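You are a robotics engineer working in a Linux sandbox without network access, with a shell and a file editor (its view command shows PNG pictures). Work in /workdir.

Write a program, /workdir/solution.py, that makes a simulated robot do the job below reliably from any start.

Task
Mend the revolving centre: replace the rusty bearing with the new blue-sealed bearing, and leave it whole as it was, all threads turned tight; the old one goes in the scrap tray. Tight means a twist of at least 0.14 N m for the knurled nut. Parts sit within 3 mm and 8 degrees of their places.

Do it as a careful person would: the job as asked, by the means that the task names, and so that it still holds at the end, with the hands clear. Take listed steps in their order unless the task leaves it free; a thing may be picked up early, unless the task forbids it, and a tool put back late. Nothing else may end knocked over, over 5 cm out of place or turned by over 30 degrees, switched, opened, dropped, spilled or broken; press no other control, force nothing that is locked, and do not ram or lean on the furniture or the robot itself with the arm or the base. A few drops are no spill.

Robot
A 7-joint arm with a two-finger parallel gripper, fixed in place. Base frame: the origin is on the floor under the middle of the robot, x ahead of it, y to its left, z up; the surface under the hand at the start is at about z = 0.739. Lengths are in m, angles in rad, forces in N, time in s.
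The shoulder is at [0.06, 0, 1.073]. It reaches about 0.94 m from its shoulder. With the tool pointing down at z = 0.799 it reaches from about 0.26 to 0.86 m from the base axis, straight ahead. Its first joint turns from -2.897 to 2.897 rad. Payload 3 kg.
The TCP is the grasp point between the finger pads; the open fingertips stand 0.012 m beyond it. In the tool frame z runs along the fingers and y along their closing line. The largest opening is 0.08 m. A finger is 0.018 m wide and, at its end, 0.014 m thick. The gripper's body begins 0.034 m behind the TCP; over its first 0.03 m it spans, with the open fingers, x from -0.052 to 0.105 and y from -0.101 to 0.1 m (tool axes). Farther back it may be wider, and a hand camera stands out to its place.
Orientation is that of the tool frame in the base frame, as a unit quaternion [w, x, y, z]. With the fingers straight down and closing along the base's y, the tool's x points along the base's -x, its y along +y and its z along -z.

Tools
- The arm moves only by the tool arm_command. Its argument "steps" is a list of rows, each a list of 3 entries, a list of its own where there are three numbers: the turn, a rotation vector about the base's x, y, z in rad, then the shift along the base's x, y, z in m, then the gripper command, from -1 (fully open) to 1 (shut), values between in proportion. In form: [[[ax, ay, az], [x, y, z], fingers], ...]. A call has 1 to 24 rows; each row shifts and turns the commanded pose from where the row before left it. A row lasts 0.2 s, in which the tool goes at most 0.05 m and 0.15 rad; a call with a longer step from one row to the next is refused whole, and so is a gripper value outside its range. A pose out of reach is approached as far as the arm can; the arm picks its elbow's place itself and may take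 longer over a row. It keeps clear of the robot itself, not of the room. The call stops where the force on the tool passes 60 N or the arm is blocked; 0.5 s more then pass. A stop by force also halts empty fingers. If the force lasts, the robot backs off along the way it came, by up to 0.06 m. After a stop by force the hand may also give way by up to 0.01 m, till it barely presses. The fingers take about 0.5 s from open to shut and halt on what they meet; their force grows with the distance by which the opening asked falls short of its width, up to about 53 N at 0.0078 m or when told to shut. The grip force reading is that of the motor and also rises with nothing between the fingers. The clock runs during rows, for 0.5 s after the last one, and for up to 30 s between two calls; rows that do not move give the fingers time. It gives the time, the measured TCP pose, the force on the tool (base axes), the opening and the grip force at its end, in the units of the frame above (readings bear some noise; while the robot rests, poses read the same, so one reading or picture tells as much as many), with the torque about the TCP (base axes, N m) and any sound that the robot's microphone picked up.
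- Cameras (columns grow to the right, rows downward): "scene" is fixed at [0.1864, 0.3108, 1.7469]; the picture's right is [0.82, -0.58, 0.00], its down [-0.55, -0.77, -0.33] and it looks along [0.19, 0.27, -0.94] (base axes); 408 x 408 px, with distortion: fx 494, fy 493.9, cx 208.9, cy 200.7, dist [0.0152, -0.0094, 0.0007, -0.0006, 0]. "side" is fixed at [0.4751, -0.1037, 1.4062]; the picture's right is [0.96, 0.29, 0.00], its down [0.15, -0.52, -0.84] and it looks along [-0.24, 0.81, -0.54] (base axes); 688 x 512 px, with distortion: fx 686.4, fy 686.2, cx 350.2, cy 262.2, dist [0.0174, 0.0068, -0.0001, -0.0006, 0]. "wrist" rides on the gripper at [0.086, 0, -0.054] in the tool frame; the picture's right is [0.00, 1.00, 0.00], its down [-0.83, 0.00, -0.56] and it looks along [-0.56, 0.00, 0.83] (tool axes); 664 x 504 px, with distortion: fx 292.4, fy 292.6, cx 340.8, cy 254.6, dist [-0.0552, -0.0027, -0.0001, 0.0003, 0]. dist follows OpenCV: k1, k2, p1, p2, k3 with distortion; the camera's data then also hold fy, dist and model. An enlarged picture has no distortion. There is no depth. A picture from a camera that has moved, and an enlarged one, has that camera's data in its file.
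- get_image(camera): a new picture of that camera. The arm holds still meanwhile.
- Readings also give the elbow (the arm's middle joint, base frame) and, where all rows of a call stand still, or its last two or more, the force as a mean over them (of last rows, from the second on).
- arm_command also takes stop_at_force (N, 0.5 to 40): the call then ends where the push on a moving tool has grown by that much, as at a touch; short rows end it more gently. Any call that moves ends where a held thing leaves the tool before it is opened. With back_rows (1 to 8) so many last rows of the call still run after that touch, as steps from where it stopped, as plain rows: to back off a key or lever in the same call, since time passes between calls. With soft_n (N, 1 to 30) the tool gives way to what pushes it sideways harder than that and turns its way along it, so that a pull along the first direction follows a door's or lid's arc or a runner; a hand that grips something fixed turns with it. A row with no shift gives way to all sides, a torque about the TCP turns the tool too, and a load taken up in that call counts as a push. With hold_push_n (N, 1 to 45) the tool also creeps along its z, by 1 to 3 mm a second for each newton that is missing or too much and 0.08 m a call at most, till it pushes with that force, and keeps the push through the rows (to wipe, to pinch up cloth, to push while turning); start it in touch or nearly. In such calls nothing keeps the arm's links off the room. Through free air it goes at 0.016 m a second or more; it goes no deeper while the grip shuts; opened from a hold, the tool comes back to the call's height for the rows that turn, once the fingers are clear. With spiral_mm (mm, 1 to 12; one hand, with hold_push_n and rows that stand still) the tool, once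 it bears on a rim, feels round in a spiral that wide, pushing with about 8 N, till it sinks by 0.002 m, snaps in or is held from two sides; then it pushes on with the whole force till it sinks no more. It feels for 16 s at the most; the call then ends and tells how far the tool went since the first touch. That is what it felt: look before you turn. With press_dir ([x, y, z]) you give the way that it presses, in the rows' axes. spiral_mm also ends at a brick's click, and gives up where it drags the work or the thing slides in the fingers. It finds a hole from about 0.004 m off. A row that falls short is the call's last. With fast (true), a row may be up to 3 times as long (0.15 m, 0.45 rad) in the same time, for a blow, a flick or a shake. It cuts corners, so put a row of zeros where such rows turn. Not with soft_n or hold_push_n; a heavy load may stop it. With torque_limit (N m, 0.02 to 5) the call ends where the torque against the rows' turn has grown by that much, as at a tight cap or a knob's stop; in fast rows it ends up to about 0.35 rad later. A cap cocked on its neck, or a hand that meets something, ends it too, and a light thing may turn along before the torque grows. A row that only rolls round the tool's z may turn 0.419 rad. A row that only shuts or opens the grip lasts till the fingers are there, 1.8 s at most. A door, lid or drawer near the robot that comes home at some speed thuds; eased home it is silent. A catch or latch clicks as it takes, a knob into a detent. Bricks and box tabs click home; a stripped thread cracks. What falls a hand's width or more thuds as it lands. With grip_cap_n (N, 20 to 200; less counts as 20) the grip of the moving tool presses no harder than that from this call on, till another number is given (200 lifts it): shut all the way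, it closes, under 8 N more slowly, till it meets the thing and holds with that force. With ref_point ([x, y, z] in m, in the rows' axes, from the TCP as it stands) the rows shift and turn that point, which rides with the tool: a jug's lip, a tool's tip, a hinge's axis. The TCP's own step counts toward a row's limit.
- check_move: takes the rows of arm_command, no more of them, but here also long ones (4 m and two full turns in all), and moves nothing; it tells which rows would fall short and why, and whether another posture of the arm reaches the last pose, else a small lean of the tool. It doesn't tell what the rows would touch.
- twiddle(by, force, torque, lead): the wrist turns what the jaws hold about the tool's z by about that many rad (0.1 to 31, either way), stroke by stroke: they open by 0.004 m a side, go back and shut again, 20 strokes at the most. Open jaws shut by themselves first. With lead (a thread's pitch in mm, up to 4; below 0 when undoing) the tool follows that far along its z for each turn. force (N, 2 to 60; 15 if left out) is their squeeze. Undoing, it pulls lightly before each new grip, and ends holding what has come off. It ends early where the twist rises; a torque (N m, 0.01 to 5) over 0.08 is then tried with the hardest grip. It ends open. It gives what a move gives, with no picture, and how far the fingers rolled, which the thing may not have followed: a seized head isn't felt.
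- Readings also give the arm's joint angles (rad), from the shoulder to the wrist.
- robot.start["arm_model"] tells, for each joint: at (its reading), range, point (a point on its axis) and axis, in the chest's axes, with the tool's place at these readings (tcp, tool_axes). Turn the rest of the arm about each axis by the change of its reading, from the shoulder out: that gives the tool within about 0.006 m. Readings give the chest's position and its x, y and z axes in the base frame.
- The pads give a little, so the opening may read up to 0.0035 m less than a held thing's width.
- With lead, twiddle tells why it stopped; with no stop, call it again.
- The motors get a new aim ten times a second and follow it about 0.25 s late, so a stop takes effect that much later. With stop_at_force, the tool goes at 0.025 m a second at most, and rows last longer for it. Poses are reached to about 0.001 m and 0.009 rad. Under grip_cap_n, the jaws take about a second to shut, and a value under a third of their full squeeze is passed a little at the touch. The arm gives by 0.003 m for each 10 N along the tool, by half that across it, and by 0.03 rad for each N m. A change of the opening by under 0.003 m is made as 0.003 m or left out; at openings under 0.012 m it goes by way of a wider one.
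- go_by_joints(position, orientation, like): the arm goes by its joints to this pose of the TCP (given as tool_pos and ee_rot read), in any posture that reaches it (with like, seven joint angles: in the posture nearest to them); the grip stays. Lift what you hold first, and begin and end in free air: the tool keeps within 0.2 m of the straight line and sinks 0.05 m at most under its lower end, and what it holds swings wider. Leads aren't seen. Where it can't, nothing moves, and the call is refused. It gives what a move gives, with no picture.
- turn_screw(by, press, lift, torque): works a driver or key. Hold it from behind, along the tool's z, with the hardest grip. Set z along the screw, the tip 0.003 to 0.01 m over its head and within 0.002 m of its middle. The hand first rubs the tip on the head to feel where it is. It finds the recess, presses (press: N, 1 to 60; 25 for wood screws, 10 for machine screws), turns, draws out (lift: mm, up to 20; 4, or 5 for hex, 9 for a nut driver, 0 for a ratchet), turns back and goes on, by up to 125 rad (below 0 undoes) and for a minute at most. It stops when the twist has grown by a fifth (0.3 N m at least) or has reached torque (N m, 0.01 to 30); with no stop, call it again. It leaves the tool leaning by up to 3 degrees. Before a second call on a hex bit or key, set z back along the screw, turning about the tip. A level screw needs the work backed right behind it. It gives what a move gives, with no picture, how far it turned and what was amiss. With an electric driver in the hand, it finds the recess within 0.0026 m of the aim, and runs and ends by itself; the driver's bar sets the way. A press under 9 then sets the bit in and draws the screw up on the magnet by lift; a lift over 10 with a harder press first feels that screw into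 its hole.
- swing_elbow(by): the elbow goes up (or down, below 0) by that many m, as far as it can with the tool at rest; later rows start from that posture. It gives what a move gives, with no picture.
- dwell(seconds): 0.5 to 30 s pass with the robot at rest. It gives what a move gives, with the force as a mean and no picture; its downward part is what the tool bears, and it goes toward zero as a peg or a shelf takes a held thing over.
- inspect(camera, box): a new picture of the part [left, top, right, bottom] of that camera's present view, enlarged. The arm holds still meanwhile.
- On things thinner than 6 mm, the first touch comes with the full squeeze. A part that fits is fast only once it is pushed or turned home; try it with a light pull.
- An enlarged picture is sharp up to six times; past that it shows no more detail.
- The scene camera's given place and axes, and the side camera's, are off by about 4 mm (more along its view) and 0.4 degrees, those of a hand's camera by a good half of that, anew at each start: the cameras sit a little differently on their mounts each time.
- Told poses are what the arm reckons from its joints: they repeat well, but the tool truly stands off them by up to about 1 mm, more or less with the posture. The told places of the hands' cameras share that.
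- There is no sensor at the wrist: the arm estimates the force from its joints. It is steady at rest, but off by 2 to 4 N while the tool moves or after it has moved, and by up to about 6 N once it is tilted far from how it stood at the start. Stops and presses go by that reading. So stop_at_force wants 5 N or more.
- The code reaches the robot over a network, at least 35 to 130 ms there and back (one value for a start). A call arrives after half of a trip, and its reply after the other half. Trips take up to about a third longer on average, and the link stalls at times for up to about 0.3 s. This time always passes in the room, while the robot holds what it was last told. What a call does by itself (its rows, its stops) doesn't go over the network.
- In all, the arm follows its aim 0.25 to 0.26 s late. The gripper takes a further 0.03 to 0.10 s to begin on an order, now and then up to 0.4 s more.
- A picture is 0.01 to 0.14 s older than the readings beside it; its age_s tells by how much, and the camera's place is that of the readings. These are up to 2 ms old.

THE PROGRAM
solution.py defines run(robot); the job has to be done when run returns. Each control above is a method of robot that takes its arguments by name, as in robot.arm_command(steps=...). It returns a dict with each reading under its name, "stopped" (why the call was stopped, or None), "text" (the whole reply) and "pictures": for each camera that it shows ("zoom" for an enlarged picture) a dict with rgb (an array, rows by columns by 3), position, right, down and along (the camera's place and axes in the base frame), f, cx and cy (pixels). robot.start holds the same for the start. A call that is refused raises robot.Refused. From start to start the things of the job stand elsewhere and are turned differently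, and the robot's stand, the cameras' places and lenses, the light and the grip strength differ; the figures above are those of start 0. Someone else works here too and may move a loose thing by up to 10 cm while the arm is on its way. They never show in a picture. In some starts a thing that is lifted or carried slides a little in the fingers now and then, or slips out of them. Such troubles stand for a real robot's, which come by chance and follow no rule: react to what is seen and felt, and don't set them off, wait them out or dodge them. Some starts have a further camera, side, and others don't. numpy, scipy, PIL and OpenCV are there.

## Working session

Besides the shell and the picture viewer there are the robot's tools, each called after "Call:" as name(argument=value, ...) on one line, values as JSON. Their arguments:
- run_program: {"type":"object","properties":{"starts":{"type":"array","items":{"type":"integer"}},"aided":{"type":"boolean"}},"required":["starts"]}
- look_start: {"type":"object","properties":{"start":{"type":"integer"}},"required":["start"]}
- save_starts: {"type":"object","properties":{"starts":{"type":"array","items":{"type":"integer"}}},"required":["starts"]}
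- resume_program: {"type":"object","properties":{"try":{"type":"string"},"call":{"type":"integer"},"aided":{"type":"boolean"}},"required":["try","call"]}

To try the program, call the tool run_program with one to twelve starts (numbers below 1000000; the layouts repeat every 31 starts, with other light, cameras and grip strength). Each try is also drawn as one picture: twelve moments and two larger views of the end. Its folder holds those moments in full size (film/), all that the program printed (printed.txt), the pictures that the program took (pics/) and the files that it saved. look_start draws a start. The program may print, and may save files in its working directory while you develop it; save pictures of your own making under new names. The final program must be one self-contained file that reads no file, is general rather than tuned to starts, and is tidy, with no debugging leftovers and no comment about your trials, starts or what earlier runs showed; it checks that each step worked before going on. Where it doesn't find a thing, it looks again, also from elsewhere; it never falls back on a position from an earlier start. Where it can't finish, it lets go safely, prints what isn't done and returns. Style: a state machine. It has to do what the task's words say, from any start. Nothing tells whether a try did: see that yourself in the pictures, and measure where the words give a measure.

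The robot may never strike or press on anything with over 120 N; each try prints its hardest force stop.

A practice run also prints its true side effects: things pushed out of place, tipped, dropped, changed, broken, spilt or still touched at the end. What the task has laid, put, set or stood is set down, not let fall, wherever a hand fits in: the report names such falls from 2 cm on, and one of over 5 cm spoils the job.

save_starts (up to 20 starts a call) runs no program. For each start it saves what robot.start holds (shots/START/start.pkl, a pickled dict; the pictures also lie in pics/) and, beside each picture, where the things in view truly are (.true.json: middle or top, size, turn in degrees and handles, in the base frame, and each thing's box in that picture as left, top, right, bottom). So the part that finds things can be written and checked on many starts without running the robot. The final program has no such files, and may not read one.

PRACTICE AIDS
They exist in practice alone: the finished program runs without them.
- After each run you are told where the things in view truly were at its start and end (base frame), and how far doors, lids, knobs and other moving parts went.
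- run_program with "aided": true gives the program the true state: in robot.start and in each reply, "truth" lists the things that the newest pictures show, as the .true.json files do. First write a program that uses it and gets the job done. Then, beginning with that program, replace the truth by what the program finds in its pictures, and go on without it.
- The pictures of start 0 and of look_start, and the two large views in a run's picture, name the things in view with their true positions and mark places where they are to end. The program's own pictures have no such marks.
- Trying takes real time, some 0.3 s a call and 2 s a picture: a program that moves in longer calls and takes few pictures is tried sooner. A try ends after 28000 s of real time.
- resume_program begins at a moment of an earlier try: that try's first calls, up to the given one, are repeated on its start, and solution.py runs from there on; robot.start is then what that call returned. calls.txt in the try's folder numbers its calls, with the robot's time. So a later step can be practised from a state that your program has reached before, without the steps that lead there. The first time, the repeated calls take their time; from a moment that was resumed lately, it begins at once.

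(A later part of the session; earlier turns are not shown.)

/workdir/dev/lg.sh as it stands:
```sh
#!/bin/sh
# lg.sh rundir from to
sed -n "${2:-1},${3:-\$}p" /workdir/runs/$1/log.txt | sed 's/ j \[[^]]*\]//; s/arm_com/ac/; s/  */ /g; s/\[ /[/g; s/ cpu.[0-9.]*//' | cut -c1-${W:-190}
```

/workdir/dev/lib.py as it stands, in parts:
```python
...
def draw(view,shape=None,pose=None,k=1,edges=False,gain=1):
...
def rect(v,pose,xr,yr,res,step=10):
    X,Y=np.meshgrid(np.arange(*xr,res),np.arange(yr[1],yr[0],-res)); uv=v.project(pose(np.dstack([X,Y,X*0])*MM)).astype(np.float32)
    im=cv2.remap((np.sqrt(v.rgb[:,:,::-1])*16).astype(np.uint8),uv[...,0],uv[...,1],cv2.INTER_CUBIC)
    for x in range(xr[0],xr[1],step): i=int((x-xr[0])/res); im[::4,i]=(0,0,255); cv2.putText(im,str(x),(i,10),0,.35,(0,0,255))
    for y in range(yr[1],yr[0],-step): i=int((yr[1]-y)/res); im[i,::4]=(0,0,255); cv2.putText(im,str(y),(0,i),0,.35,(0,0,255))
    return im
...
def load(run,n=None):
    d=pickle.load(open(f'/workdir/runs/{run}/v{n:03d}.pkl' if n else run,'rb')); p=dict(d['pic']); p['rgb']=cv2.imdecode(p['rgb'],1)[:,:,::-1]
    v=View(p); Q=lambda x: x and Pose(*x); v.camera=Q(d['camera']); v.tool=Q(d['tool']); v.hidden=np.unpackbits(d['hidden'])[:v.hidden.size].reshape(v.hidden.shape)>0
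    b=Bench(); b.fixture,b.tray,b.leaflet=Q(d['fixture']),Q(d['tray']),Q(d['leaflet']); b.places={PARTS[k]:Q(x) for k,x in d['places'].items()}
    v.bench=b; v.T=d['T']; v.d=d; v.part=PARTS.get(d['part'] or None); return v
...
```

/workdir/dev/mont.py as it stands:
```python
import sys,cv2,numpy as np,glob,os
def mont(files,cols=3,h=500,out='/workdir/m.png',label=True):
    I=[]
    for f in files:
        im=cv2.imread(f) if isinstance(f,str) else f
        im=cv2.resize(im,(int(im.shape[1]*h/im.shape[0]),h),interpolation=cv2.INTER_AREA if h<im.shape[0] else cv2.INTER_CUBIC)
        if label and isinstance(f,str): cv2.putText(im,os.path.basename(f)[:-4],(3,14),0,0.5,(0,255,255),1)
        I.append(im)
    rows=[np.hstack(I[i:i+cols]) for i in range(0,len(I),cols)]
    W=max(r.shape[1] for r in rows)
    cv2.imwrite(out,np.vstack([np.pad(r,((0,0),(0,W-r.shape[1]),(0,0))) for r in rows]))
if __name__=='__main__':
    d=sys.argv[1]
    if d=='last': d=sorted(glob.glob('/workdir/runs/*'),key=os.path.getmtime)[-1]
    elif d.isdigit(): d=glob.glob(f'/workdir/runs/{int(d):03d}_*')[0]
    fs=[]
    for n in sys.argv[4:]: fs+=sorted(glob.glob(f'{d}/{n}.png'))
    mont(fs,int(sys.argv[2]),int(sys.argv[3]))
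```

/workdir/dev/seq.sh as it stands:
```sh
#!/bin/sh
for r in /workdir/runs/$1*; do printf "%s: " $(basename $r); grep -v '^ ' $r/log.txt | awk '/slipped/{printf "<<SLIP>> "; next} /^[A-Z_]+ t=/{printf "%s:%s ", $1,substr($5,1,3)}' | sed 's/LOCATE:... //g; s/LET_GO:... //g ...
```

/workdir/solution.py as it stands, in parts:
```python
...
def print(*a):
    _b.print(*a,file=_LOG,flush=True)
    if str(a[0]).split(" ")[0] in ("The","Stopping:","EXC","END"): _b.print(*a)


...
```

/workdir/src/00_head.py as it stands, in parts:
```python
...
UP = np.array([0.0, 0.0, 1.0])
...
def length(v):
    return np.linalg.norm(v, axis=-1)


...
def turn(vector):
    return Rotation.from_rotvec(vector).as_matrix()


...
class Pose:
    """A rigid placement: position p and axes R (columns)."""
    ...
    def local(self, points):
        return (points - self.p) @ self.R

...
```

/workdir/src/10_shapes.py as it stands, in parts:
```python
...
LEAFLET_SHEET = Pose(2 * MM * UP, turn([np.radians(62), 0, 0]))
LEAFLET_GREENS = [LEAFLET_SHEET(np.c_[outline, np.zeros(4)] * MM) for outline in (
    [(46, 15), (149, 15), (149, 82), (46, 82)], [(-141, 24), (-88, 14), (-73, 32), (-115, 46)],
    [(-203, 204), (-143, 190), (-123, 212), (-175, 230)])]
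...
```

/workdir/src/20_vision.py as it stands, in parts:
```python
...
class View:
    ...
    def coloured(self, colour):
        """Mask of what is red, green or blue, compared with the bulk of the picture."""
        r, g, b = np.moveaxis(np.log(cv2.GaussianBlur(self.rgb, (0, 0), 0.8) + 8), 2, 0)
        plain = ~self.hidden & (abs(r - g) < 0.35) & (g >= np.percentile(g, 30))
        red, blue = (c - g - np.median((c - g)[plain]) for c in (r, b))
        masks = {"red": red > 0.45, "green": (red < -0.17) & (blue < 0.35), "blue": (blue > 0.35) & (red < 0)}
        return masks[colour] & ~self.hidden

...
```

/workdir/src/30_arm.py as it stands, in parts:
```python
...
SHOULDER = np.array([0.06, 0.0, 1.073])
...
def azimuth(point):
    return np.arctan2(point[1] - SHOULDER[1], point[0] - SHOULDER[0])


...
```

```bash
cd /workdir; dev/seq.sh 022 | sed 's/\(TIGHTEN:knu \)\+/T* /'; for s in 3 6; do grep -A8 ^TIGHTEN runs/022_start$s/log.txt | sed 's/ j \[[^]]*\]//; s/arm_com/ac/; s/  */ /g' | cut -c1-260 | head -28; done; cat runs/022_start13/log.txt | head; for s in 2 26; do tail -22 runs/022_start$s/log.txt | head -14; done
```

```text
022_start0: GRIP:hea PULL_OFF:hea <<SLIP>> SEARCH:hea -hea -knu -red -spa -rus +blu +spa +red +knu T* GIVE_UP:knu 
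022_start11: -hea <<SLIP>> SEARCH:hea GRIP:hea SET_DOWN:hea -knu -red -spa -rus +blu +spa +red +knu T* +hea OK
022_start13: GIVE_UP:hea 
022_start16: -hea -knu -red -spa -rus GRIP:blu SEARCH:blu +blu +spa +red +knu T* GIVE_UP:knu 
022_start2: -hea -knu -red -spa -rus SEARCH:blu GRIP:blu GIVE_UP:blu 
022_start22: -hea <<SLIP>> SEARCH:hea GRIP:hea SET_DOWN:hea -knu -red -spa -rus GIVE_UP:rus 
022_start26: -hea -knu -red -spa -rus SEARCH:blu GIVE_UP:blu 
022_start3: -hea -knu -red -spa -rus +blu +spa +red +knu T* +hea OK
022_start5: -hea -knu -red -spa -rus +blu +spa +red +knu T* GIVE_UP:knu 
022_start6: -hea -knu -red -spa -rus GRIP:blu SET_DOWN:blu +blu +spa +red +knu T* GIVE_UP:knu 
022_start8: -hea -knu -red -spa -rus +blu +spa +red +knu T* GIVE_UP:knu 
022_start9: -hea -knu -red -spa -rus +blu +spa +red GRIP:red PRESS_HOME:red +knu T* +hea OK
TIGHTEN t=432 c=323 cpu=26 knurled nut FITTED true [ -0.3 0.2 110.6] tilt 0 @432
 . 324 ac 1 t433.8 [ -0.5 -0. 142.2] lag [0.5 0. 0. ] F [ 0.5 -0.9 0.3] Tz -0.03 o34.3 g0 
 . 325 ac 2 t434.7 [ -0.2 -0. 120.1] lag [0.2 0. 0.4] F [0.6 0.7 1.3] Tz 0.01 o34.3 g0 
 . 326 twiddle 0 t446.8 [ 0.1 0.3 120.4] lag [-0.1 -0.3 0.1] F [ 0.9 -0.5 0.2] Tz 0.06 o39.2 g0 fingers rolled: 0.314 | strokes: 2 | stopped: the twist at the wrist rose to the torque asked for
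 . 327 ac 1 t447.8 [ 0.1 0.3 120.4] lag [0. 0. 0.] F [ 0.7 -0.3 0. ] Tz 0.05 o24.8 g39 
 . 328 ac 12 t452.7 [ 0.1 0.1 120.4] lag [0. 0.2 0. ] F [ 0.3 -1.2 0.1] Tz 0.29 o24.8 g39 
 . 329 ac 1 t453.7 [ 0.1 0.2 120.4] lag [0. 0.1 0. ] F [ 0.9 -0.5 0.1] Tz 0.09 o33.9 g0 
The nut holds a twist of 0.20 N m. True
 . 330 ac 2 t454.6 [ 0.3 0.9 121.3] lag [-0.2 -0.6 -0.9] F [ 1. -1. -1.3] Tz 0.01 o33.9 g0 
--
TIGHTEN t=458 c=334 cpu=26 knurled nut FITTED true [ -0.3 0.2 110.6] tilt 0 @458
 . 335 ac 1 t459.1 [ -0.3 0.2 142.6] lag [ 0.3 -0.2 -0.4] F [ 1.4 -0.4 0.3] Tz 0.02 o34.3 g0 
 . 336 ac 2 t460.1 [ -0.2 0.1 120.2] lag [ 0.2 -0.1 0.3] F [ 1.5 -0.2 -0.4] Tz 0.00 o34.3 g0 
 . 337 twiddle 0 t472.1 [ 0.1 0.3 121.4] lag [-0.1 -0.3 -0.9] F [ 0.8 -0.6 0. ] Tz -0.14 o39.2 g0 fingers rolled: 0.035 | strokes: 2 | stopped: the twist at the wrist rose to the torque asked for
 . 338 ac 1 t473.1 [ 0.2 0.3 121.4] lag [-0.1 0. 0. ] F [ 1. -0.3 0.1] Tz -0.16 o24.8 g39 
 . 339 ac 12 t475.2 [ 0.1 0.3 121.4] lag [0. 0. 0.] F [ 1. -0.7 0.6] Tz 0.01 o24.8 g38 stopped in row 6: the torque grew by the amount asked; the commanded pose is now the measured one
 . 340 ac 1 t476.1 [ 0.1 0.3 121.4] lag [0. 0. 0.] F [ 1.2 -0.3 0.4] Tz 0.02 o33.9 g0 
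The nut holds a twist of -0.01 N m. True
 . 341 ac 1 t476.9 [ 0.2 0.3 121.1] lag [-0.1 0. 0.3] F [ 1.4 -1.2 -0.9] Tz -0.06 o33.9 g0 
--
TIGHTEN t=480 c=345 cpu=27 knurled nut FITTED true [ -0.3 0.2 110.6] tilt 0 @480
 . 346 ac 1 t481.6 [ -0.1 0.1 141.8] lag [ 0.1 -0.1 0.4] F [ 0.8 1.1 -0.4] Tz -0.02 o33.9 g0 
 . 347 ac 2 t482.5 [ -0.2 -0.2 120.7] lag [ 0.2 0.2 -0.2] F [ 1.3 -0.1 -0.2] Tz -0.07 o33.9 g0 
 . 348 twiddle 0 t494.9 [ 0. 0.3 120.7] lag [-0. -0.3 -0.2] F [ 1. -1.4 -0.1] Tz -0.18 o39.2 g0 fingers rolled: 0.035 | strokes: 2 | stopped: the twist at the wrist rose to the torque asked for
 . 349 ac 1 t495.9 [ 0. 0.3 120.7] lag [0. 0. 0.] F [ 0.9 -1.2 -0.2] Tz -0.17 o24.8 g39 
 . 350 ac 12 t497.3 [ -0.3 0.2 120.7] lag [0.3 0.1 0. ] F [ 1.3 -1.6 -0.8] Tz 0.14 o24.8 g39 stopped in row 4: the torque grew by the amount asked; the commanded pose is now the measured one
 . 351 ac 1 t498.3 [ -0.2 0.2 120.7] lag [-0.1 0. 0. ] F [ 1.3 -1.3 -0.3] Tz 0.05 o33.9 g0 
The nut holds a twist of 0.09 N m. True
TIGHTEN t=507 c=353 cpu=30 knurled nut FITTED true [ 0.9 0.5 111.4] tilt 0 @507
 . 354 ac 1 t508.3 [ 0.5 0. 142.5] lag [-0.5 -0. -0.1] F [ 0.7 -1.6 1.1] Tz 0.14 o34.0 g0 
 . 355 ac 2 t509.3 [ 0.6 -0.4 120. ] lag [-0.6 0.4 0.5] F [-0.5 -0.4 -0.3] Tz -0.05 o34.0 g0 
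 . 356 ac 1 t510.1 [ -0.4 0.3 121.4] lag [-0.1 -0.1 -0.5] F [-1.4 -0.4 -0.6] Tz -0.02 o34.0 g0 
 . 357 ac 1 t511.0 [ -0.2 0. 120. ] lag [ 0.4 -0.2 -0.1] F [-1.1 -1.4 0.5] Tz 0.05 o34.0 g0 
 . 358 twiddle 0 t560.8 [ 0.4 0.9 120.1] lag [-0.4 -0.9 0.4] F [ 0.1 0.7 -0.8] Tz 0.03 o39.0 g0 fingers rolled: 9.041 | strokes: 6 | stopped: the twist at the wrist rose to the torque asked for
 . 359 ac 1 t561.9 [ 0.4 0.9 120.1] lag [0. 0. 0.] F [ 0.2 0.6 -0.8] Tz 0.03 o24.8 g43 
 . 360 ac 12 t563.4 [ 0.5 1. 120.1] lag [-0.1 -0.1 0. ] F [ 1.2 0.1 -0.8] Tz 0.02 o24.8 g43 stopped in row 3: the torque grew by the amount asked; the commanded pose is now the measured one
 . 361 ac 1 t564.5 [ 0.5 1. 120.1] lag [0. 0. 0.] F [ 1.1 0.1 -0.8] Tz -0.02 o33.8 g0 
--
TIGHTEN t=569 c=366 cpu=30 knurled nut FITTED true [ 0.9 0.5 111.4] tilt 0 @569
 . 367 ac 1 t570.3 [ -0.4 -0.1 143.3] lag [ 0.4 0.1 -0.3] F [ 0.2 -1.8 -0.8] Tz -0.09 o33.8 g0 
 . 368 ac 2 t571.4 [ -0.4 0.2 120.7] lag [ 0.4 -0.2 -0.2] F [-0.3 -1.2 -0.8] Tz 0.06 o33.8 g0 
 . 369 twiddle 0 t584.2 [ 0.1 -0.2 120.7] lag [-0.1 0.2 -0.2] F [ 0.2 -1.1 -0.5] Tz 0.03 o38.9 g0 fingers rolled: 0.279 | strokes: 2 | stopped: the twist at the wrist rose to the torque asked for
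 . 370 ac 1 t585.3 [ 0.1 -0.2 120.7] lag [0. 0. 0.] F [ 0.1 -1.3 -0.5] Tz 0.01 o24.8 g43 
 . 371 ac 12 t586.5 [ 0. -0.2 120.7] lag [0.1 0. 0. ] F [ 0.6 -1. 0.6] Tz 0.00 o24.8 g43 stopped in row 3: the torque grew by the amount asked; the commanded pose is now the measured one
 . 372 ac 1 t587.6 [ 0. -0.2 120.7] lag [0. 0. 0.] F [ 0.5 -1.1 0.7] Tz -0.04 o33.8 g0 
The nut holds a twist of 0.04 N m. True
 . 373 ac 2 t588.6 [ 0.1 -0.3 120.7] lag [-0.1 0.1 0. ] F [ 0.1 -1. -0.6] Tz 0.02 o33.8 g0 
--
TIGHTEN t=592 c=377 cpu=31 knurled nut FITTED true [ 0.9 0.5 111.4] tilt 0 @592
 . 378 ac 1 t593.4 [ 0.4 -0.1 143.2] lag [-0.4 0.1 -0.5] F [-0.2 -1.9 -0.3] Tz -0.03 o34.5 g0 
 . 379 ac 2 t594.4 [ 0.2 -0.2 120.8] lag [-0.2 0.2 -0.3] F [-0.3 -1.5 -0.4] Tz 0.03 o34.5 g0 
 . 380 twiddle 0 t607.3 [ 0.2 0. 120.9] lag [-0.2 -0. -0.4] F [ 0.2 -1.9 0.7] Tz -0.06 o39.0 g0 fingers rolled: 0.436 | strokes: 2 | stopped: the twist at the wrist rose to the torque asked for
 . 381 ac 1 t608.6 [ 0.2 0. 120.9] lag [0. 0. 0.] F [ 0.3 -1.9 0.7] Tz -0.05 o24.8 g43 
 . 382 ac 12 t609.8 [ 0.2 0. 120.9] lag [0. 0. 0.] F [ 1. -1.1 0.8] Tz 0.11 o24.8 g42 stopped in row 3: the torque grew by the amount asked; the commanded pose is now the measured one
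 . 383 ac 1 t611.1 [ 0.2 0. 121. ] lag [ 0. 0. -0.1] F [ 1. -1.1 0.8] Tz 0.14 o33.8 g0 
The nut holds a twist of -0.03 N m. True
SURVEY t=0 c=0 cpu=0 head PARKED 
     . 1 arm_com 1 t1.0 [-167.3  345.  1123.5] lag [0.2 0.  0. ] F [ 0.1 -0.2 -0.2] Tz -0.04 o50.0 g0 j [ 1.1 -0.8  0.9  2.4  0.6  1.4  1.6] 
     . 2 arm_com 11 t3.3 [ -75.8  391.9 1106.5] lag [273.1 140.7 -48.5] F [1.  1.3 0.6] Tz -0.03 o50.0 g0 j [ 0.3 -1.4  1.   2.3  1.   1.8  0.7] out of reach, approached as far as the arm can: row 3 (row 3: the arm would meet the robot's body; short by 0.021 m and 0.07 rad)
     . 3 arm_com 9 t4.6 [ -57.9  401.1 1103.6] lag [255.2 131.5 -45.6] F [ 1.3  0.1 -1.5] Tz -0.10 o50.0 g0 j [ 0.1 -1.7  0.9  2.3  1.2  2.1  0.5] out of reach, approached as far as the arm can: row 1 (row 1: the arm would meet the robot's body; short by 0.018 m and 0.052 rad)
Stopping: the arm was stopped on its way: the arm fell short
GIVE_UP t=5 c=3 cpu=0 head PARKED 
     . 4 arm_com 8 t5.4 [ -57.9  401.  1103.7] lag [255.2 131.6 -45.7] F [ 0.6  0.1 -1.1] Tz -0.12 o50.0 g0 j [ 0.1 -1.7  0.9  2.3  1.2  2.1  0.5] out of reach, approached as far as the arm can: row 1 (row 1: the arm would meet the robot's body; short by 0.042 m and 0.14 rad)
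     . 5 arm_com 8 t6.1 [ -57.9  401.  1103.7] lag [255.2 131.6 -45.7] F [ 0.6  0.  -1.1] Tz -0.12 o50.0 g0 j [ 0.1 -1.7  0.9  2.3  1.2  2.1  0.5] out of reach, approached as far as the arm can: row 1 (row 1: the arm would meet the robot's body; short by 0.042 m and 0.14 rad)
Stopping: the arm was stopped on its way: the arm fell short
Not done: take off the head.
   fit v28 find_part 0.90 mid [ 13.1 119.6   3.3] tilt 0.3 tool [-265.3  142.4  319.6] true [ 13.2 120.4   5.2] tilt 0 @214 cpu 1.0
LOCATE t=214 c=157 cpu=12 blue-sealed bearing FITTED true [ 13.2 120.4   5.2] tilt 0 @214
     . 158 arm_com 11 t218.4 [-3.4 94.1 80.1] lag [ 0.5  0.  -0.7] F [-0.2  0.3  0.8] Tz 0.11 o79.8 g0 j [ 0.9  1.2  0.3  0.8 -0.3  1.2  0.1] 
   fit v29 measure 0.92 mid [ 13.5 120.3   5.6] tilt 0.3 tool [-31.7  -0.4  80.5] true [ 13.2 120.4   5.2] tilt 0 @218 cpu 0.3
GRIP t=218 c=159 cpu=13 blue-sealed bearing FITTED true [ 13.2 120.4   5.2] tilt 0 @218
     . 160 arm_com 24 t221.4 [-1.7 95.4 93.6] lag [12.7 21.7 -0.8] F [-1.2  0.3  0.1] Tz 0.15 o79.8 g0 j [ 0.9  1.4  0.3  0.4 -0.3  1.4 -0.4] out of reach, approached as far as the arm can: row 5 (row 5: the arm is stretched; short by 0.003 m and 0.07 rad)
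     . 161 arm_com 24 t222.9 [-2.6 95.3 93.5] lag [ 14.2  22.8 -56.7] F [-1.1  0.  -0.3] Tz 0.01 o79.8 g0 j [ 0.9  1.4  0.3  0.5 -0.3  1.4 -0.4] out of reach, approached as far as the arm can: row 1 (row 1: the arm is stretched; short by 0.002 m and 0.07 rad)
Stopping: the arm was stopped on its way: the arm fell short
GIVE_UP t=223 c=161 cpu=15 blue-sealed bearing FITTED true [ 13.2 120.4   5.2] tilt 0 @223
     . 162 arm_com 10 t226.1 [ -57.9 -172.1  318.3] lag [ 0.   0.3 -0.1] F [0.5 0.1 0.3] Tz -0.07 o79.8 g0 j [ 0.5  0.   0.3  2.1 -0.   1.   0. ] 
Not done: fit the blue-sealed bearing.
Not done: fit the spacer.
Not done: fit the red-sealed bearing.
Not done: fit the knurled nut.
   fit v35 find_part 0.17 mid [ 179.9 -137.4   33.8] tilt 68.3 tool [-162.1 -352.1  290. ] true [268.9  -6.3   5. ] tilt 0 @241 cpu 0.9
   fit v36 find_part 0.35 mid [ 194.5 -186.1   41.9] tilt 45.8 tool [-109.5 -375.3  283.8] true [268.9  -6.3   5. ] tilt 0 @241 cpu 1.0
   fit v37 find_part 0.44 mid [ 275.1 -190.2    0.4] tilt 44.3 tool [-115.3 -456.2  325.3] true [268.9  -6.3   5. ] tilt 0 @241 cpu 1.1
   fit v38 find_part 0.54 mid [-36.4  -8.3   5.8] tilt 49.5 tool [-257.3 -124.4  319.5] true [268.9  -6.3   5. ] tilt 0 @241 cpu 6.8
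   fit v39 find_part 0.85 mid [ 275.5 -133.3   13.6] tilt 0.5 tool [-175.6 -451.4  313.8] true [268.9  -6.3   5. ] tilt 0 @241 cpu 6.7
     . 175 arm_com 10 t262.9 [-337.1 -453.5  321.4] lag [-39.5 -55.6   0.6] F [ 0.3  1.1 -0.4] Tz 0.11 o80.0 g0 j [ 0.3  0.9  2.1  2.4 -0.8  1.4  0.7] out of reach, approached as far as the arm can: row 7 (row 7: the arm would meet the robot's body; short by 0.028 m and 0.087 rad)
     . 176 arm_com 4 t264.9 [-363.7 -491.   322. ] lag [-12.9 -18.1   0. ] F [ 0.1  1.3 -1.4] Tz -0.16 o80.0 g0 j [ 0.8  1.6  2.1  2.4 -1.2  1.9  1. ] out of reach, approached as far as the arm can: row 2 (row 2: the arm would meet the robot's body; short by 0.023 m and 0.07 rad)
Stopping: the arm was stopped on its way: the arm fell short
GIVE_UP t=265 c=176 cpu=45 blue-sealed bearing FITTED true [268.9  -6.3   5. ] tilt 0 @265
     . 177 arm_com 13 t268.1 [  24.6 -256.4  321.8] lag [-0.1 -0.1  0.2] F [ 0.6  0.3 -0.2] Tz -0.01 o80.0 g0 j [ 0.1  1.4  1.9  2.  -1.3  1.8  0.8] 
Not done: fit the blue-sealed bearing.
Not done: fit the spacer.
Not done: fit the red-sealed bearing.
Not done: fit the knurled nut.
```

```bash
cd /workdir && for s in 0 11 22; do echo == $s; dev/lg.sh 022_start$s | grep -B5 -A16 slipped | cut -c1-210; done; grep "col v" runs/022_start22/log.txt; dev/lg.sh 022_start9 | awk '/^OFFER_UP.*red/{p=1} /^GRIP.*knu/{p=0} p' | cut -c1-150; dev/lg.sh 022_start16 | grep -B3 -A14 -m1 "^GRIP.*blu"
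```

```text
== 0
 . 20 ac 4 t22.6 [-0.4 0. 142.6] lag [0. 0.1 2.6] F [0.9 1.8 -7.4] Tz 0.08 o21.4 g53 
 . 21 ac 4 t23.9 [0.4 0. 145.7] lag [-0.4 0. 1.8] F [-0.4 1.4 -7.3] Tz 0.18 o21.4 g53 
 . 22 ac 4 t25.3 [0. 0.5 147.7] lag [-0.3 -0.2 2.2] F [0. 0.7 -8.2] Tz 0.10 o21.4 g53 
 . 23 ac 4 t26.7 [0.1 0.3 149.9] lag [-0. -0.2 2.1] F [-1.1 -0.2 -7.6] Tz 0.10 o21.4 g53 
 . 24 ac 9 t28.0 [-0.3 0.3 174.9] lag [0.4 -0.2 21.2] F [0. -0.5 -0.7] Tz 0.04 o0.0 g39 stopped in row 5: the held thing left the tool; the commanded pose is now the measured one
The head slipped out of the fingers.
LET_GO t=28 c=24 head PARKED true [0.3 -1.4 106.4] tilt 0 @28
 . 25 ac 1 t28.9 [-0.2 0. 174.9] lag [-0.1 0.3 0. ] F [0.2 -0.7 -1.2] Tz 0.05 o32.0 g0 
 . 26 ac 2 t29.9 [-0.6 0.3 200. ] lag [0.3 0. -0.1] F [0.2 0.6 -0.6] Tz 0.12 o32.0 g0 
LOCATE t=30 c=26 head PARKED true [0.3 -1.4 106.4] tilt 0 @30
 . 27 ac 3 t31.1 [-0.3 -0.1 210.3] lag [0.3 0.1 0.2] F [0.1 0.1 -1.2] Tz 0.19 o79.9 g0 
 fit v8 measure 0.27 mid [-12.5 -16.1 137.4] tilt 0.3 tool [20.4 3.1 113.2] true [0.3 -1.4 106.4] tilt 0 @31
SEARCH t=31 c=28 head PARKED true [0.3 -1.4 106.4] tilt 0 @31
 . 29 ac 7 t33.4 [-28.8 -171.2 318.2] lag [-0.2 0. 0.2] F [-0.6 0. -0.3] Tz 0.06 o79.9 g0 
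 col v9 find_tray 0.99 (array([328.4, 522.7, 739.6]), 137) ([0.328, 0.523, 0.756], -44.0)
 fit v10 find_part 0.30 mid [36.5 -83.2 52.3] tilt 74.1 tool [-93.7 -41.8 276.8] true [0.3 -1.4 106.4] tilt 0 @33
 fit v11 find_part 0.23 mid [-140.5 -33.2 45.3] tilt 67.4 tool [-44.1 132.3 288.8] true [0.3 -1.4 106.4] tilt 0 @33
 fit v12 find_part 0.48 mid [41.7 138.7 21.5] tilt 88.4 tool [-257.7 101.4 298. ] true [0.3 -1.4 106.4] tilt 0 @33
 fit v13 find_part 0.38 mid [-23.5 -142.3 25.4] tilt 87.3 tool [-33.3 50.6 291.1] true [0.3 -1.4 106.4] tilt 0 @33
 fit v14 find_part 0.34 mid [-102.3 -129.8 15.7] tilt 86.6 tool [-32.9 77.3 300.4] true [0.3 -1.4 106.4] tilt 0 @33
 fit v15 find_part 0.66 mid [75.1 -85.3 22.8] tilt 28.1 tool [-147.5 -43.3 330.8] true [0.3 -1.4 106.4] tilt 0 @33
 fit v16 find_part 0.46 mid [-28.8 -122.2 44.1] tilt 66.8 tool [-3.7 32.7 290.1] true [0.3 -1.4 106.4] tilt 0 @33
== 11
 . 20 ac 4 t21.7 [0.1 0.2 145.6] lag [-0. 0. 2.] F [0.7 0.4 -3.2] Tz -0.11 o21.4 g42 
 . 21 ac 4 t23.1 [0.3 -0. 149.1] lag [-0. 0. 2.1] F [0.6 -1.2 -3.5] Tz -0.15 o21.4 g42 
 . 22 ac 9 t25.5 [-0.3 -0.1 194.6] lag [0.6 0.1 1. ] F [0.5 -0.3 -4.8] Tz -0.15 o21.4 g43 
SET_DOWN t=26 c=22 head PARKED true [-0.1 -0.6 165.3] tilt 0 @26
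 . 23 ac 8 t27.3 [-140.2 -59.9 164.7] lag [0.3 -0.1 -83.1] F [0.1 -0.9 -0.2] Tz -0.05 o0.0 g33 heard: thud | stopped in row 5: the held thing left the tool; the commanded pose is now the mea
The head slipped out of the fingers.
LET_GO t=27 c=23 head PARKED true [-235.1 1.4 31.3] tilt 138 @27
 . 24 ac 1 t28.3 [-140. -59.8 164.8] lag [-0.2 -0.1 -0.1] F [0.2 -0.9 -0.2] Tz -0.05 o32.0 g0 
 . 25 ac 2 t29.5 [-140.2 -59.9 189.6] lag [0. 0. 0.1] F [-0.3 -0.1 0.6] Tz -0.10 o32.0 g0 
LOCATE t=30 c=25 head PARKED true [-295.1 30.4 27.3] tilt 90 @30
 . 26 ac 3 t30.7 [-139.8 -59.6 210.8] lag [-0.5 -0.3 0.1] F [-0.1 0.6 1.3] Tz -0.07 o80.0 g0 
 fit v8 measure 0.07 mid [-120.9 -67.2 138.8] tilt 1.7 tool [0.1 -21.6 112.7] true [-295.1 30.4 27.3] tilt 90 @31
SEARCH t=31 c=27 head PARKED true [-295.1 30.4 27.3] tilt 90 @31
 . 28 ac 7 t33.3 [-32.8 -164.4 315.4] lag [-0. 0. -0.1] F [1.1 0. -0.1] Tz -0.05 o80.0 g0 
 col v9 find_tray 0.96 (array([636. , 396. , 742.7]), 127) ([0.631, 0.394, 0.76], -53.0)
 fit v10 find_part 0.21 mid [-58.2 -48.9 67. ] tilt 31.5 tool [-99.2 92.1 282.7] true [-295.1 30.4 27.3] tilt 90 @33
 fit v11 find_part 0.90 mid [-296.6 32.2 28.4] tilt 89.7 tool [2.8 369.8 285.7] true [-295.1 30.4 27.3] tilt 90 @33
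LOCATE t=33 c=31 head PARKED true [-295.1 30.4 27.3] tilt 90 @33
 . 32 ac 11 t40.2 [-296.9 32. 90.9] lag [0.2 0.2 -0.5] F [0.4 -1.7 1.3] Tz -0.19 o80.0 g0 
 fit v12 measure 0.87 mid [-295.5 30.5 27. ] tilt 89.9 tool [-12.7 36.4 63.7] true [-295.1 30.4 27.3] tilt 90 @40
GRIP t=40 c=33 head PARKED true [-295.1 30.4 27.3] tilt 90 @40
 . 34 ac 15 t44.4 [-302.3 34.1 57.5] lag [-0.9 0.2 -1.5] F [0.4 1.4 1.3] Tz -0.06 o80.0 g0 
== 22
 . 22 ac 4 t23.4 [0.5 -0.3 148.8] lag [0. -0. 2.] F [-2. -0.1 -8.2] Tz -0.13 o21.3 g54 
 . 23 ac 4 t24.8 [0.5 0.2 150.8] lag [0. -0.8 2.2] F [-2.2 0.7 -8.9] Tz 0.02 o21.3 g52 
 . 24 ac 9 t27.1 [1.1 -0.6 196.3] lag [-0.6 0. 0.1] F [-1.7 -1.3 -9.4] Tz -0.06 o21.3 g52 
SET_DOWN t=27 c=24 head PARKED true [1.4 -1.3 167.7] tilt 0 @27
 . 25 ac 8 t29.3 [-139.3 -60.2 85.6] lag [-0.9 -0.3 -3.3] F [-0.9 -0.5 -1.3] Tz 0.03 o0.0 g41 stopped in row 8: the held thing left the tool; the commanded pose is now the measured one
The head slipped out of the fingers.
LET_GO t=29 c=25 head PARKED true [-127.6 -201.3 27.7] tilt 110 @29
 . 26 ac 1 t30.3 [-138.9 -60.3 85.7] lag [-0.4 0.1 -0.1] F [-0.6 -0.9 -0.9] Tz 0.07 o32.1 g0 
 . 27 ac 2 t31.2 [-139.2 -60.5 109.9] lag [-0.1 0.3 0.7] F [-0.5 -1.5 -1.9] Tz 0.03 o32.1 g0 
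LOCATE t=31 c=27 head PARKED true [-127.6 -188.3 27.7] tilt 90 @31
 . 28 ac 3 t32.4 [-139.1 -59.9 131. ] lag [0.1 0.2 0.1] F [-0.7 -0.8 -0.4] Tz -0.02 o80.1 g0 
 fit v8 measure 0.05 mid [-126.8 -45.3 65.8] tilt 1.3 tool [-20.1 0.8 105.4] true [-127.6 -188.3 27.7] tilt 90 @32
SEARCH t=32 c=29 head PARKED true [-127.6 -188.3 27.7] tilt 90 @32
 . 30 ac 7 t34.9 [-88.4 -157.5 314.4] lag [-0.2 -0.1 0.3] F [-1.4 0.3 -0.3] Tz 0.10 o80.1 g0 
 col v9 find_tray 0.96 (array([665.8, 324. , 743.3]), 99) ([0.664, 0.322, 0.761], -81.0)
 fit v10 find_part 0.23 mid [-71. -5.3 34.9] tilt 70.3 tool [-73.7 130.5 293.2] true [-127.6 -188.3 27.7] tilt 90 @35
 fit v11 find_part 0.80 mid [-128.5 -186.6 27. ] tilt 89.6 tool [27. 33.5 286.8] true [-127.6 -188.3 27.7] tilt 90 @35
LOCATE t=35 c=33 head PARKED true [-127.6 -188.3 27.7] tilt 90 @35
 . 34 ac 8 t40.7 [-128.5 -186.2 88.5] lag [0. -0.5 0.7] F [0. -1.9 0.5] Tz -0.08 o80.1 g0 
 fit v12 measure 0.90 mid [-127.6 -187.4 27.2] tilt 89.7 tool [-22.8 31.8 61. ] true [-127.6 -188.3 27.7] tilt 90 @41
GRIP t=41 c=35 head PARKED true [-127.6 -188.3 27.7] tilt 90 @41
 . 36 ac 13 t44.4 [-128.2 -178.6 55.5] lag [0.2 -0.4 0.8] F [0.2 -0.2 -0.7] Tz 0.04 o80.1 g0 
   col v2 find_fixture 0.88 (array([587.4, 492.4, 739. ]), 102) ([0.587, 0.49, 0.851], -78.0)
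   col v2 find_fixture 0.86 (array([584.9, 490.1, 743.9]), 99) ([0.587, 0.49, 0.851], -78.0)
   col v2 find_tray 0.97 (array([665.8, 321. , 743.9]), 99) ([0.664, 0.322, 0.761], -81.0)
   col v2 find_leaflet 0.72 (array([722. , 221.7, 743.9]), 87) ([0.842, 0.43, 0.877], -84.0)
   col v9 find_tray 0.96 (array([665.8, 324. , 743.3]), 99) ([0.664, 0.322, 0.761], -81.0)
OFFER_UP t=315 c=228 red-sealed bearing FITTED true [-139.1 -99.9 4.7] tilt 0 @315
 . 229 ac 14 t321.1 [1. -0.4 132.7] lag [-0.6 0.8 0.2] F [0.7 0. 0.1] Tz -0.04 o30.8 g53 
 fit v38 measure_hold 0.92 mid [0.6 -0.8 125.3] tilt 0.2 tool [0.8 0. 12.6] true [0.9 -0.9 124.7] tilt 0 @321
 . 231 ac 2 t322.4 [1.1 0.5 130.6] lag [-0.7 -0. 0.2] F [0.2 -0.4 0.4] Tz -0.01 o30.8 g53 
 . 232 ac 1 t323.1 [1.1 0.4 130.6] lag [-1.2 0.1 0.3] F [-0.1 -0.4 0.4] Tz -0.01 o30.8 g53 
 . 233 ac 1 t323.9 [-0.4 0.1 130.7] lag [0.3 0.4 0.2] F [1.6 0.1 1.2] Tz 0.04 o30.8 g52 
 . 234 ac 1 t324.7 [0.2 0.9 131.2] lag [0.8 -0.1 -0.4] F [1.7 0.4 1.1] Tz -0.10 o30.8 g53 
 . 235 ac 1 t325.4 [0.3 0.8 131. ] lag [0.3 -0.6 -0.5] F [1.8 0.3 1.2] Tz -0.09 o30.8 g53 
 . 236 ac 5 t327.0 [0.6 1. 118.4] lag [-0.2 -0.5 0.2] F [1.6 -0.8 1.8] Tz 0.00 o30.8 g53 
PRESS_HOME t=327 c=236 red-sealed bearing FITTED true [0.9 1.1 110.7] tilt 0 @327
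 . 237 ac 4 t328.3 [-0. 0.4 115.8] lag [0.1 0.2 -1.2] F [-0.5 0.4 3.2] Tz -0.01 o30.8 g53 
 . 238 ac 4 t329.7 [-0. 0.6 114.1] lag [0.4 -0.1 -3.5] F [0.2 -1.7 7.6] Tz -0.07 o30.8 g52 
 . 239 ac 4 t331.1 [-0.2 0.4 112.5] lag [0.3 0.2 -4.8] F [0.1 -3.3 9.8] Tz -0.41 o30.8 g53 
 . 240 ac 4 t332.4 [-0. 0.4 111.3] lag [0.4 -0. -5.8] F [-1. -3.9 12. ] Tz 0.10 o30.8 g53 
 . 241 ac 4 t333.8 [-0. 0.4 110. ] lag [0. -0. -6.1] F [-0.7 -3.9 11.9] Tz -0.31 o30.8 g53 
 . 242 ac 4 t335.4 [0.1 0.6 108.6] lag [0.2 -0.5 -6.3] F [-1.4 -2.6 13.2] Tz 0.01 o30.8 g53 
 . 243 ac 4 t336.7 [-0.1 0.7 108.1] lag [-0. -0.6 -7. ] F [-1.3 -1.7 12.1] Tz -0.42 o30.8 g53 
LET_GO t=337 c=243 red-sealed bearing FITTED true [-0.1 0.1 100.7] tilt 0 @337
 . 244 ac 2 t337.7 [-0.1 0.7 108.1] lag [0. 0. 0.] F [0.7 0.8 0.5] Tz -0.15 o30.8 g53 
 . 245 ac 1 t338.6 [-0.3 0.7 108.2] lag [0.2 0. -0.1] F [0.1 0.4 -0.1] Tz -0.15 o41.7 g0 
 . 246 ac 2 t339.6 [-0.3 0.8 133.2] lag [0.2 -0.1 -0.1] F [0.6 0.1 1.2] Tz -0.15 o41.7 g0 
LOCATE t=340 c=246 red-sealed bearing FITTED true [-0.1 0.1 100.7] tilt 0 @340
 . 247 ac 11 t342.5 [-0. -0.8 132.9] lag [0. 0.8 0.3] F [0.8 0.4 1.2] Tz -0.02 o80.0 g0 
 fit v39 measure 0.85 mid [-0. 0.4 101. ] tilt 0.2 tool [-0.8 0.7 37.2] true [-0.1 0.1 100.7] tilt 0 @342
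GRIP t=342 c=248 red-sealed bearing FITTED true [-0.1 0.1 100.7] tilt 0 @342
 . 249 ac 3 t343.9 [0.1 -0.3 129.2] lag [-0.1 0.7 -0.2] F [1. 0.7 1.7] Tz -0.19 o80.0 g0 
 . 250 ac 1 t344.9 [0.1 -0.3 129.2] lag [-0.1 0.7 -0.2] F [1.1 0.8 1.8] Tz -0.19 o45.6 g0 
 . 251 ac 1 t345.6 [0.1 -0.3 129.2] lag [-0.2 1.1 -0.4] F [0.9 0.7 1.8] Tz -0.19 o45.6 g0 
 . 252 ac 1 t346.5 [-0. 0.6 128. ] lag [-0.1 0.2 0.8] F [1. 0.4 2.3] Tz -0.14 o45.6 g0 
 . 253 ac 1 t347.3 [-0.5 1.1 129.5] lag [0.5 -0.9 0.1] F [1.1 0.9 1.5] Tz -0.11 o45.6 g0 
 . 254 ac 1 t348.1 [0.1 0.4 129.2] lag [0.2 -0.6 -0.6] F [0.4 1.5 0.3] Tz -0.19 o45.6 g0 
 . 255 ac 5 t349.6 [0.9 0.1 107. ] lag [-0.9 0.3 -0. ] F [1.1 0.9 0.5] Tz -0.23 o45.6 g0 
 . 256 ac 1 t351.1 [-0.2 0.2 106.5] lag [0.2 0.2 0.5] F [0.9 0.4 0.5] Tz -0.22 o30.8 g53 
 fit v40 measure_hold 0.91 mid [-0. 0.1 101.1] tilt 0.3 tool [0.5 0. 10.6] true [-0.1 0.1 100.7] tilt 0 @351
PRESS_HOME t=351 c=257 red-sealed bearing FITTED true [-0.1 0.1 100.7] tilt 0 @351
 . 258 ac 4 t352.8 [-0.3 0.2 106.5] lag [0.1 0.2 -3.5] F [-0.5 -2.5 6. ] Tz -0.26 o30.8 g52 
 . 259 ac 4 t354.2 [-0.1 0.3 106.2] lag [0.1 -0.1 -6.4] F [-3.1 -5.7 12.5] Tz 0.06 o30.8 g52 
LET_GO t=354 c=259 red-sealed bearing FITTED true [-0.1 0.1 100.7] tilt 0 @354
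 . 260 ac 2 t355.1 [-0.1 0.3 106.2] lag [0. 0. 0.] F [1.7 2.6 0.3] Tz -0.09 o30.8 g53 
 . 261 ac 1 t355.9 [-0.1 -0.2 106. ] lag [0. 0.5 0.2] F [1.1 -0.2 0.2] Tz -0.18 o41.7 g0 
 . 262 ac 2 t356.9 [-0. -0.1 131.3] lag [-0.1 0.4 -0.1] F [1. 1.2 1.6] Tz -0.10 o41.7 g0 
LOCATE t=357 c=262 red-sealed bearing FITTED true [-0.1 0.1 100.7] tilt 0 @357
 . 263 ac 3 t358.0 [0.1 -0.3 133.3] lag [-0.1 0.3 -0.1] F [0.7 0.2 0.2] Tz -0.12 o80.0 g0 
 fit v41 measure 0.86 mid [0.3 0.5 100.8] tilt 0.3 tool [-0. 0.4 37.7] true [-0.1 0.1 100.7] tilt 0 @358
LOCATE t=358 c=264 knurled nut FITTED true [-60.1 -139.9 5.7] tilt 0 @282
 . 265 ac 6 t360.2 [-59.9 -139.6 47.1] lag [0.1 0.5 -0.4] F [1.6 -0.2 0.9] Tz -0.07 o80.0 g0 
 fit v42 measure 0.83 mid [-60.1 -139.1 5.9] tilt 0.6 tool [-0.1 0.6 47.3] true [-60.1 -139.9 5.7] tilt 0 @360
LOCATE t=236 c=176 blue-sealed bearing FITTED true [-8. -186.1 5.6] tilt 0 @236
 . 177 ac 5 t238.1 [-7.6 -184.1 82.1] lag [0.1 -0.4 -0.2] F [-0.5 -0.6 0.2] Tz 0.03 o79.8 g0 
 fit v38 measure 0.90 mid [-8.2 -185.1 5.7] tilt 0.5 tool [0. -0.6 82.5] true [-8. -186.1 5.6] tilt 0 @238
GRIP t=238 c=178 blue-sealed bearing FITTED true [-8. -186.1 5.6] tilt 0 @238
 . 179 ac 10 t241.4 [-8.6 -185.6 36.4] lag [0.4 0.6 -0.3] F [-0.1 0. 2.3] Tz 0.09 o79.8 g0 
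 . 180 ac 1 t242.4 [-8.6 -185.5 36.4] lag [0.4 0.5 -0.3] F [-0.1 0. 2.4] Tz 0.08 o57.7 g0 
 . 181 ac 1 t243.1 [-8.6 -185.5 36.4] lag [0.8 0.8 -0.4] F [-0.2 0.1 2.4] Tz 0.10 o57.7 g0 
 . 182 ac 1 t243.9 [-7.7 -184.6 36.6] lag [-0.1 -0.1 -0.6] F [0.3 -0.3 0.9] Tz 0.03 o57.7 g0 
 . 183 ac 1 t244.7 [-8.2 -185.7 35.2] lag [-0.3 0.4 0.6] F [-0.4 -1.1 0.5] Tz 0.06 o57.7 g0 
 . 184 ac 1 t245.4 [-8.3 -184.9 36.3] lag [0.2 0.3 0.5] F [-0.5 -1.6 0.1] Tz -0.09 o57.7 g0 
 . 185 ac 5 t247.0 [-8.4 -184.7 14.4] lag [0.2 -0.3 -0.3] F [-0.9 -0.4 1.5] Tz -0.01 o57.7 g0 
 . 186 ac 1 t248.1 [-8.5 -184.7 14.5] lag [0.3 -0.3 -0.4] F [-1.1 -0.4 1.5] Tz -0.02 o0.0 g49 
LET_GO t=248 c=186 blue-sealed bearing FITTED true [83. -156.1 5.6] tilt 0 @248
 . 187 ac 1 t249.1 [-8.5 -184.7 14.5] lag [0.3 -0.3 -0.4] F [-1. -0.4 1.6] Tz -0.02 o51.8 g0 
 . 188 ac 2 t250.1 [-8.1 -184.3 39.2] lag [-0.1 -0.7 -0.1] F [-1.9 0.2 0.5] Tz -0.13 o51.8 g0 
LOCATE t=250 c=188 blue-sealed bearing FITTED true [83. -156.1 5.6] tilt 0 @250
 . 189 ac 10 t252.7 [-7.9 -184.8 81.5] lag [-0.3 -0.2 0.3] F [-1.2 -0.3 0.7] Tz -0.03 o79.8 g0 
 fit v39 measure 0.00 mid [-23.2 -200.1 -3.3] tilt 0.5 tool [15.5 -15.4 91.1] true [83. -156.1 5.6] tilt 0 @253
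```

```bash
cd /workdir && cat > /tmp/l.py <<'E'
import sys; sys.path.insert(0,'dev')
from lib import *
I=[]
for r in ('021_start1','022_start9','022_start22','022_start16'):
    v=load(r,2); t=v.T['centre leaflet']; print(t)
    p=Pose([*t['centre'][:2],t['foot_top_z'][0]],turn(UP*np.radians(t['yaw'])))@Pose([0,-.0965,0])
    im=rect(v,p@LEAFLET_SHEET,(-240,240),(-30,320),.6,30)
    for g in LEAFLET_GREENS:
        q=LEAFLET_SHEET.local(g)*1e3; cv2.polylines(im,[np.c_[(q[:,0]+240)/.6,(320-q[:,1])/.6].astype(np.int32)],True,(0,255,255))
    I.append(im)
for r in ('021_start10','021_start12'):
    v=load(r,2); im=draw(v); im[v.coloured('green')]=(0,255,0); I.append(im)
mont(I,3,560)
for st in range(31):
    T={t['name']:t for c in ('scene','side','wrist') if os.path.exists(f'shots/{st}/pics/000_{c}.true.json') for t in json.load(open(f'shots/{st}/pics/000_{c}.true.json'))['things']}
    h=T['centre head']; F=Pose([*h['centre'][:2],0],turn(UP*np.radians(h['yaw']))); l=T.get('centre leaflet'); L=lambda c:(F.local(np.r_[c[:2],0])[:2]*1e3).round()
    print(st,'az %.0f r %.2f'%(np.degrees(azimuth(F.p)),length((F.p-SHOULDER)[:2])),'yaw-az',round(h['yaw']+90-np.degrees(azimuth(F.p))),'blue',L(T['blue-sealed bearing']['centre']),'tray',L(T['scrap']['top']),l and ('leaf',L(l['centre']),l['yaw']-h['yaw']))
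E
python3 /tmp/l.py
```

```text
{'name': 'centre leaflet', 'centre': [0.739, 0.627, 0.876], 'size': [0.42, 0.193, 0.265], 'yaw': -52.0, 'tilt': 0, 'foot_top_z': [0.744, 1.009], 'at': 5.9}
{'name': 'centre leaflet', 'centre': [0.671, 0.649, 0.878], 'size': [0.42, 0.193, 0.265], 'yaw': -57.0, 'tilt': 0, 'foot_top_z': [0.745, 1.01], 'at': 5.3}
{'name': 'centre leaflet', 'centre': [0.842, 0.43, 0.877], 'size': [0.42, 0.193, 0.265], 'yaw': -84.0, 'tilt': 0, 'foot_top_z': [0.744, 1.009], 'at': 5.1}
{'name': 'centre leaflet', 'centre': [0.948, 0.005, 0.878], 'size': [0.42, 0.193, 0.265], 'yaw': -98.0, 'tilt': 0, 'foot_top_z': [0.746, 1.011], 'at': 5.7}
0 az 62 r 0.71 yaw-az -25 blue [113.  12.] tray [  43. -116.] None
1 az 52 r 0.73 yaw-az -18 blue [287. -74.] tray [141.   2.] None
2 az 54 r 0.72 yaw-az -20 blue [-92.  78.] tray [299.  42.] None
3 az -32 r 0.67 yaw-az -18 blue [254. -59.] tray [ 111. -127.] None
4 az 62 r 0.78 yaw-az -26 blue [165. -54.] tray [299.  41.] None
5 az 77 r 0.79 yaw-az -27 blue [151.  17.] tray [299.  40.] None
6 az 66 r 0.75 yaw-az -25 blue [99. 99.] tray [  64. -132.] None
7 az 40 r 0.70 yaw-az -26 blue [119.  21.] tray [  90. -142.] None
8 az 68 r 0.73 yaw-az -10 blue [68. 59.] tray [300.  37.] None
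9 az 57 r 0.72 yaw-az -21 blue [102. -36.] tray [254. -59.] None
10 az 59 r 0.77 yaw-az -29 blue [ 191. -152.] tray [188.  16.] None
11 az 60 r 0.71 yaw-az -23 blue [105.  23.] tray [300.  42.] None
12 az 76 r 0.79 yaw-az -21 blue [ 66. -87.] tray [301.  40.] None
13 az 90 r 0.71 yaw-az -8 blue [175. -87.] tray [300.  42.] None
14 az 54 r 0.68 yaw-az -23 blue [ 153. -142.] tray [300.  39.] None
15 az 69 r 0.76 yaw-az -27 blue [  37. -186.] tray [174.  37.] None
16 az 15 r 0.69 yaw-az -27 blue [183.  31.] tray [300.  40.] None
17 az 87 r 0.78 yaw-az -29 blue [-8. 74.] tray [300.  41.] None
18 az 41 r 0.74 yaw-az -28 blue [191.  18.] tray [ 187. -131.] None
19 az 81 r 0.77 yaw-az -25 blue [ 94. -23.] tray [228.  12.] None
20 az 71 r 0.80 yaw-az -22 blue [103. -81.] tray [300.  41.] None
21 az 72 r 0.79 yaw-az -26 blue [145.  19.] tray [301.  40.] None
22 az 43 r 0.72 yaw-az -31 blue [160. -66.] tray [180.  40.] None
23 az 77 r 0.75 yaw-az -19 blue [  90. -193.] tray [151.  54.] None
24 az 58 r 0.71 yaw-az -23 blue [135. -97.] tray [300.  43.] None
25 az 70 r 0.70 yaw-az -18 blue [110.   4.] tray [299.  41.] None
26 az 83 r 0.80 yaw-az -27 blue [180.  79.] tray [300.  37.] None
27 az 47 r 0.75 yaw-az 1 blue [ 155. -145.] tray [253. -93.] None
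28 az 43 r 0.71 yaw-az -30 blue [ 82. -64.] tray [300.  40.] None
29 az 34 r 0.75 yaw-az -23 blue [  16. -133.] tray [301.  37.] None
30 az 65 r 0.77 yaw-az -17 blue [ 93. -69.] tray [132.  52.] None
```

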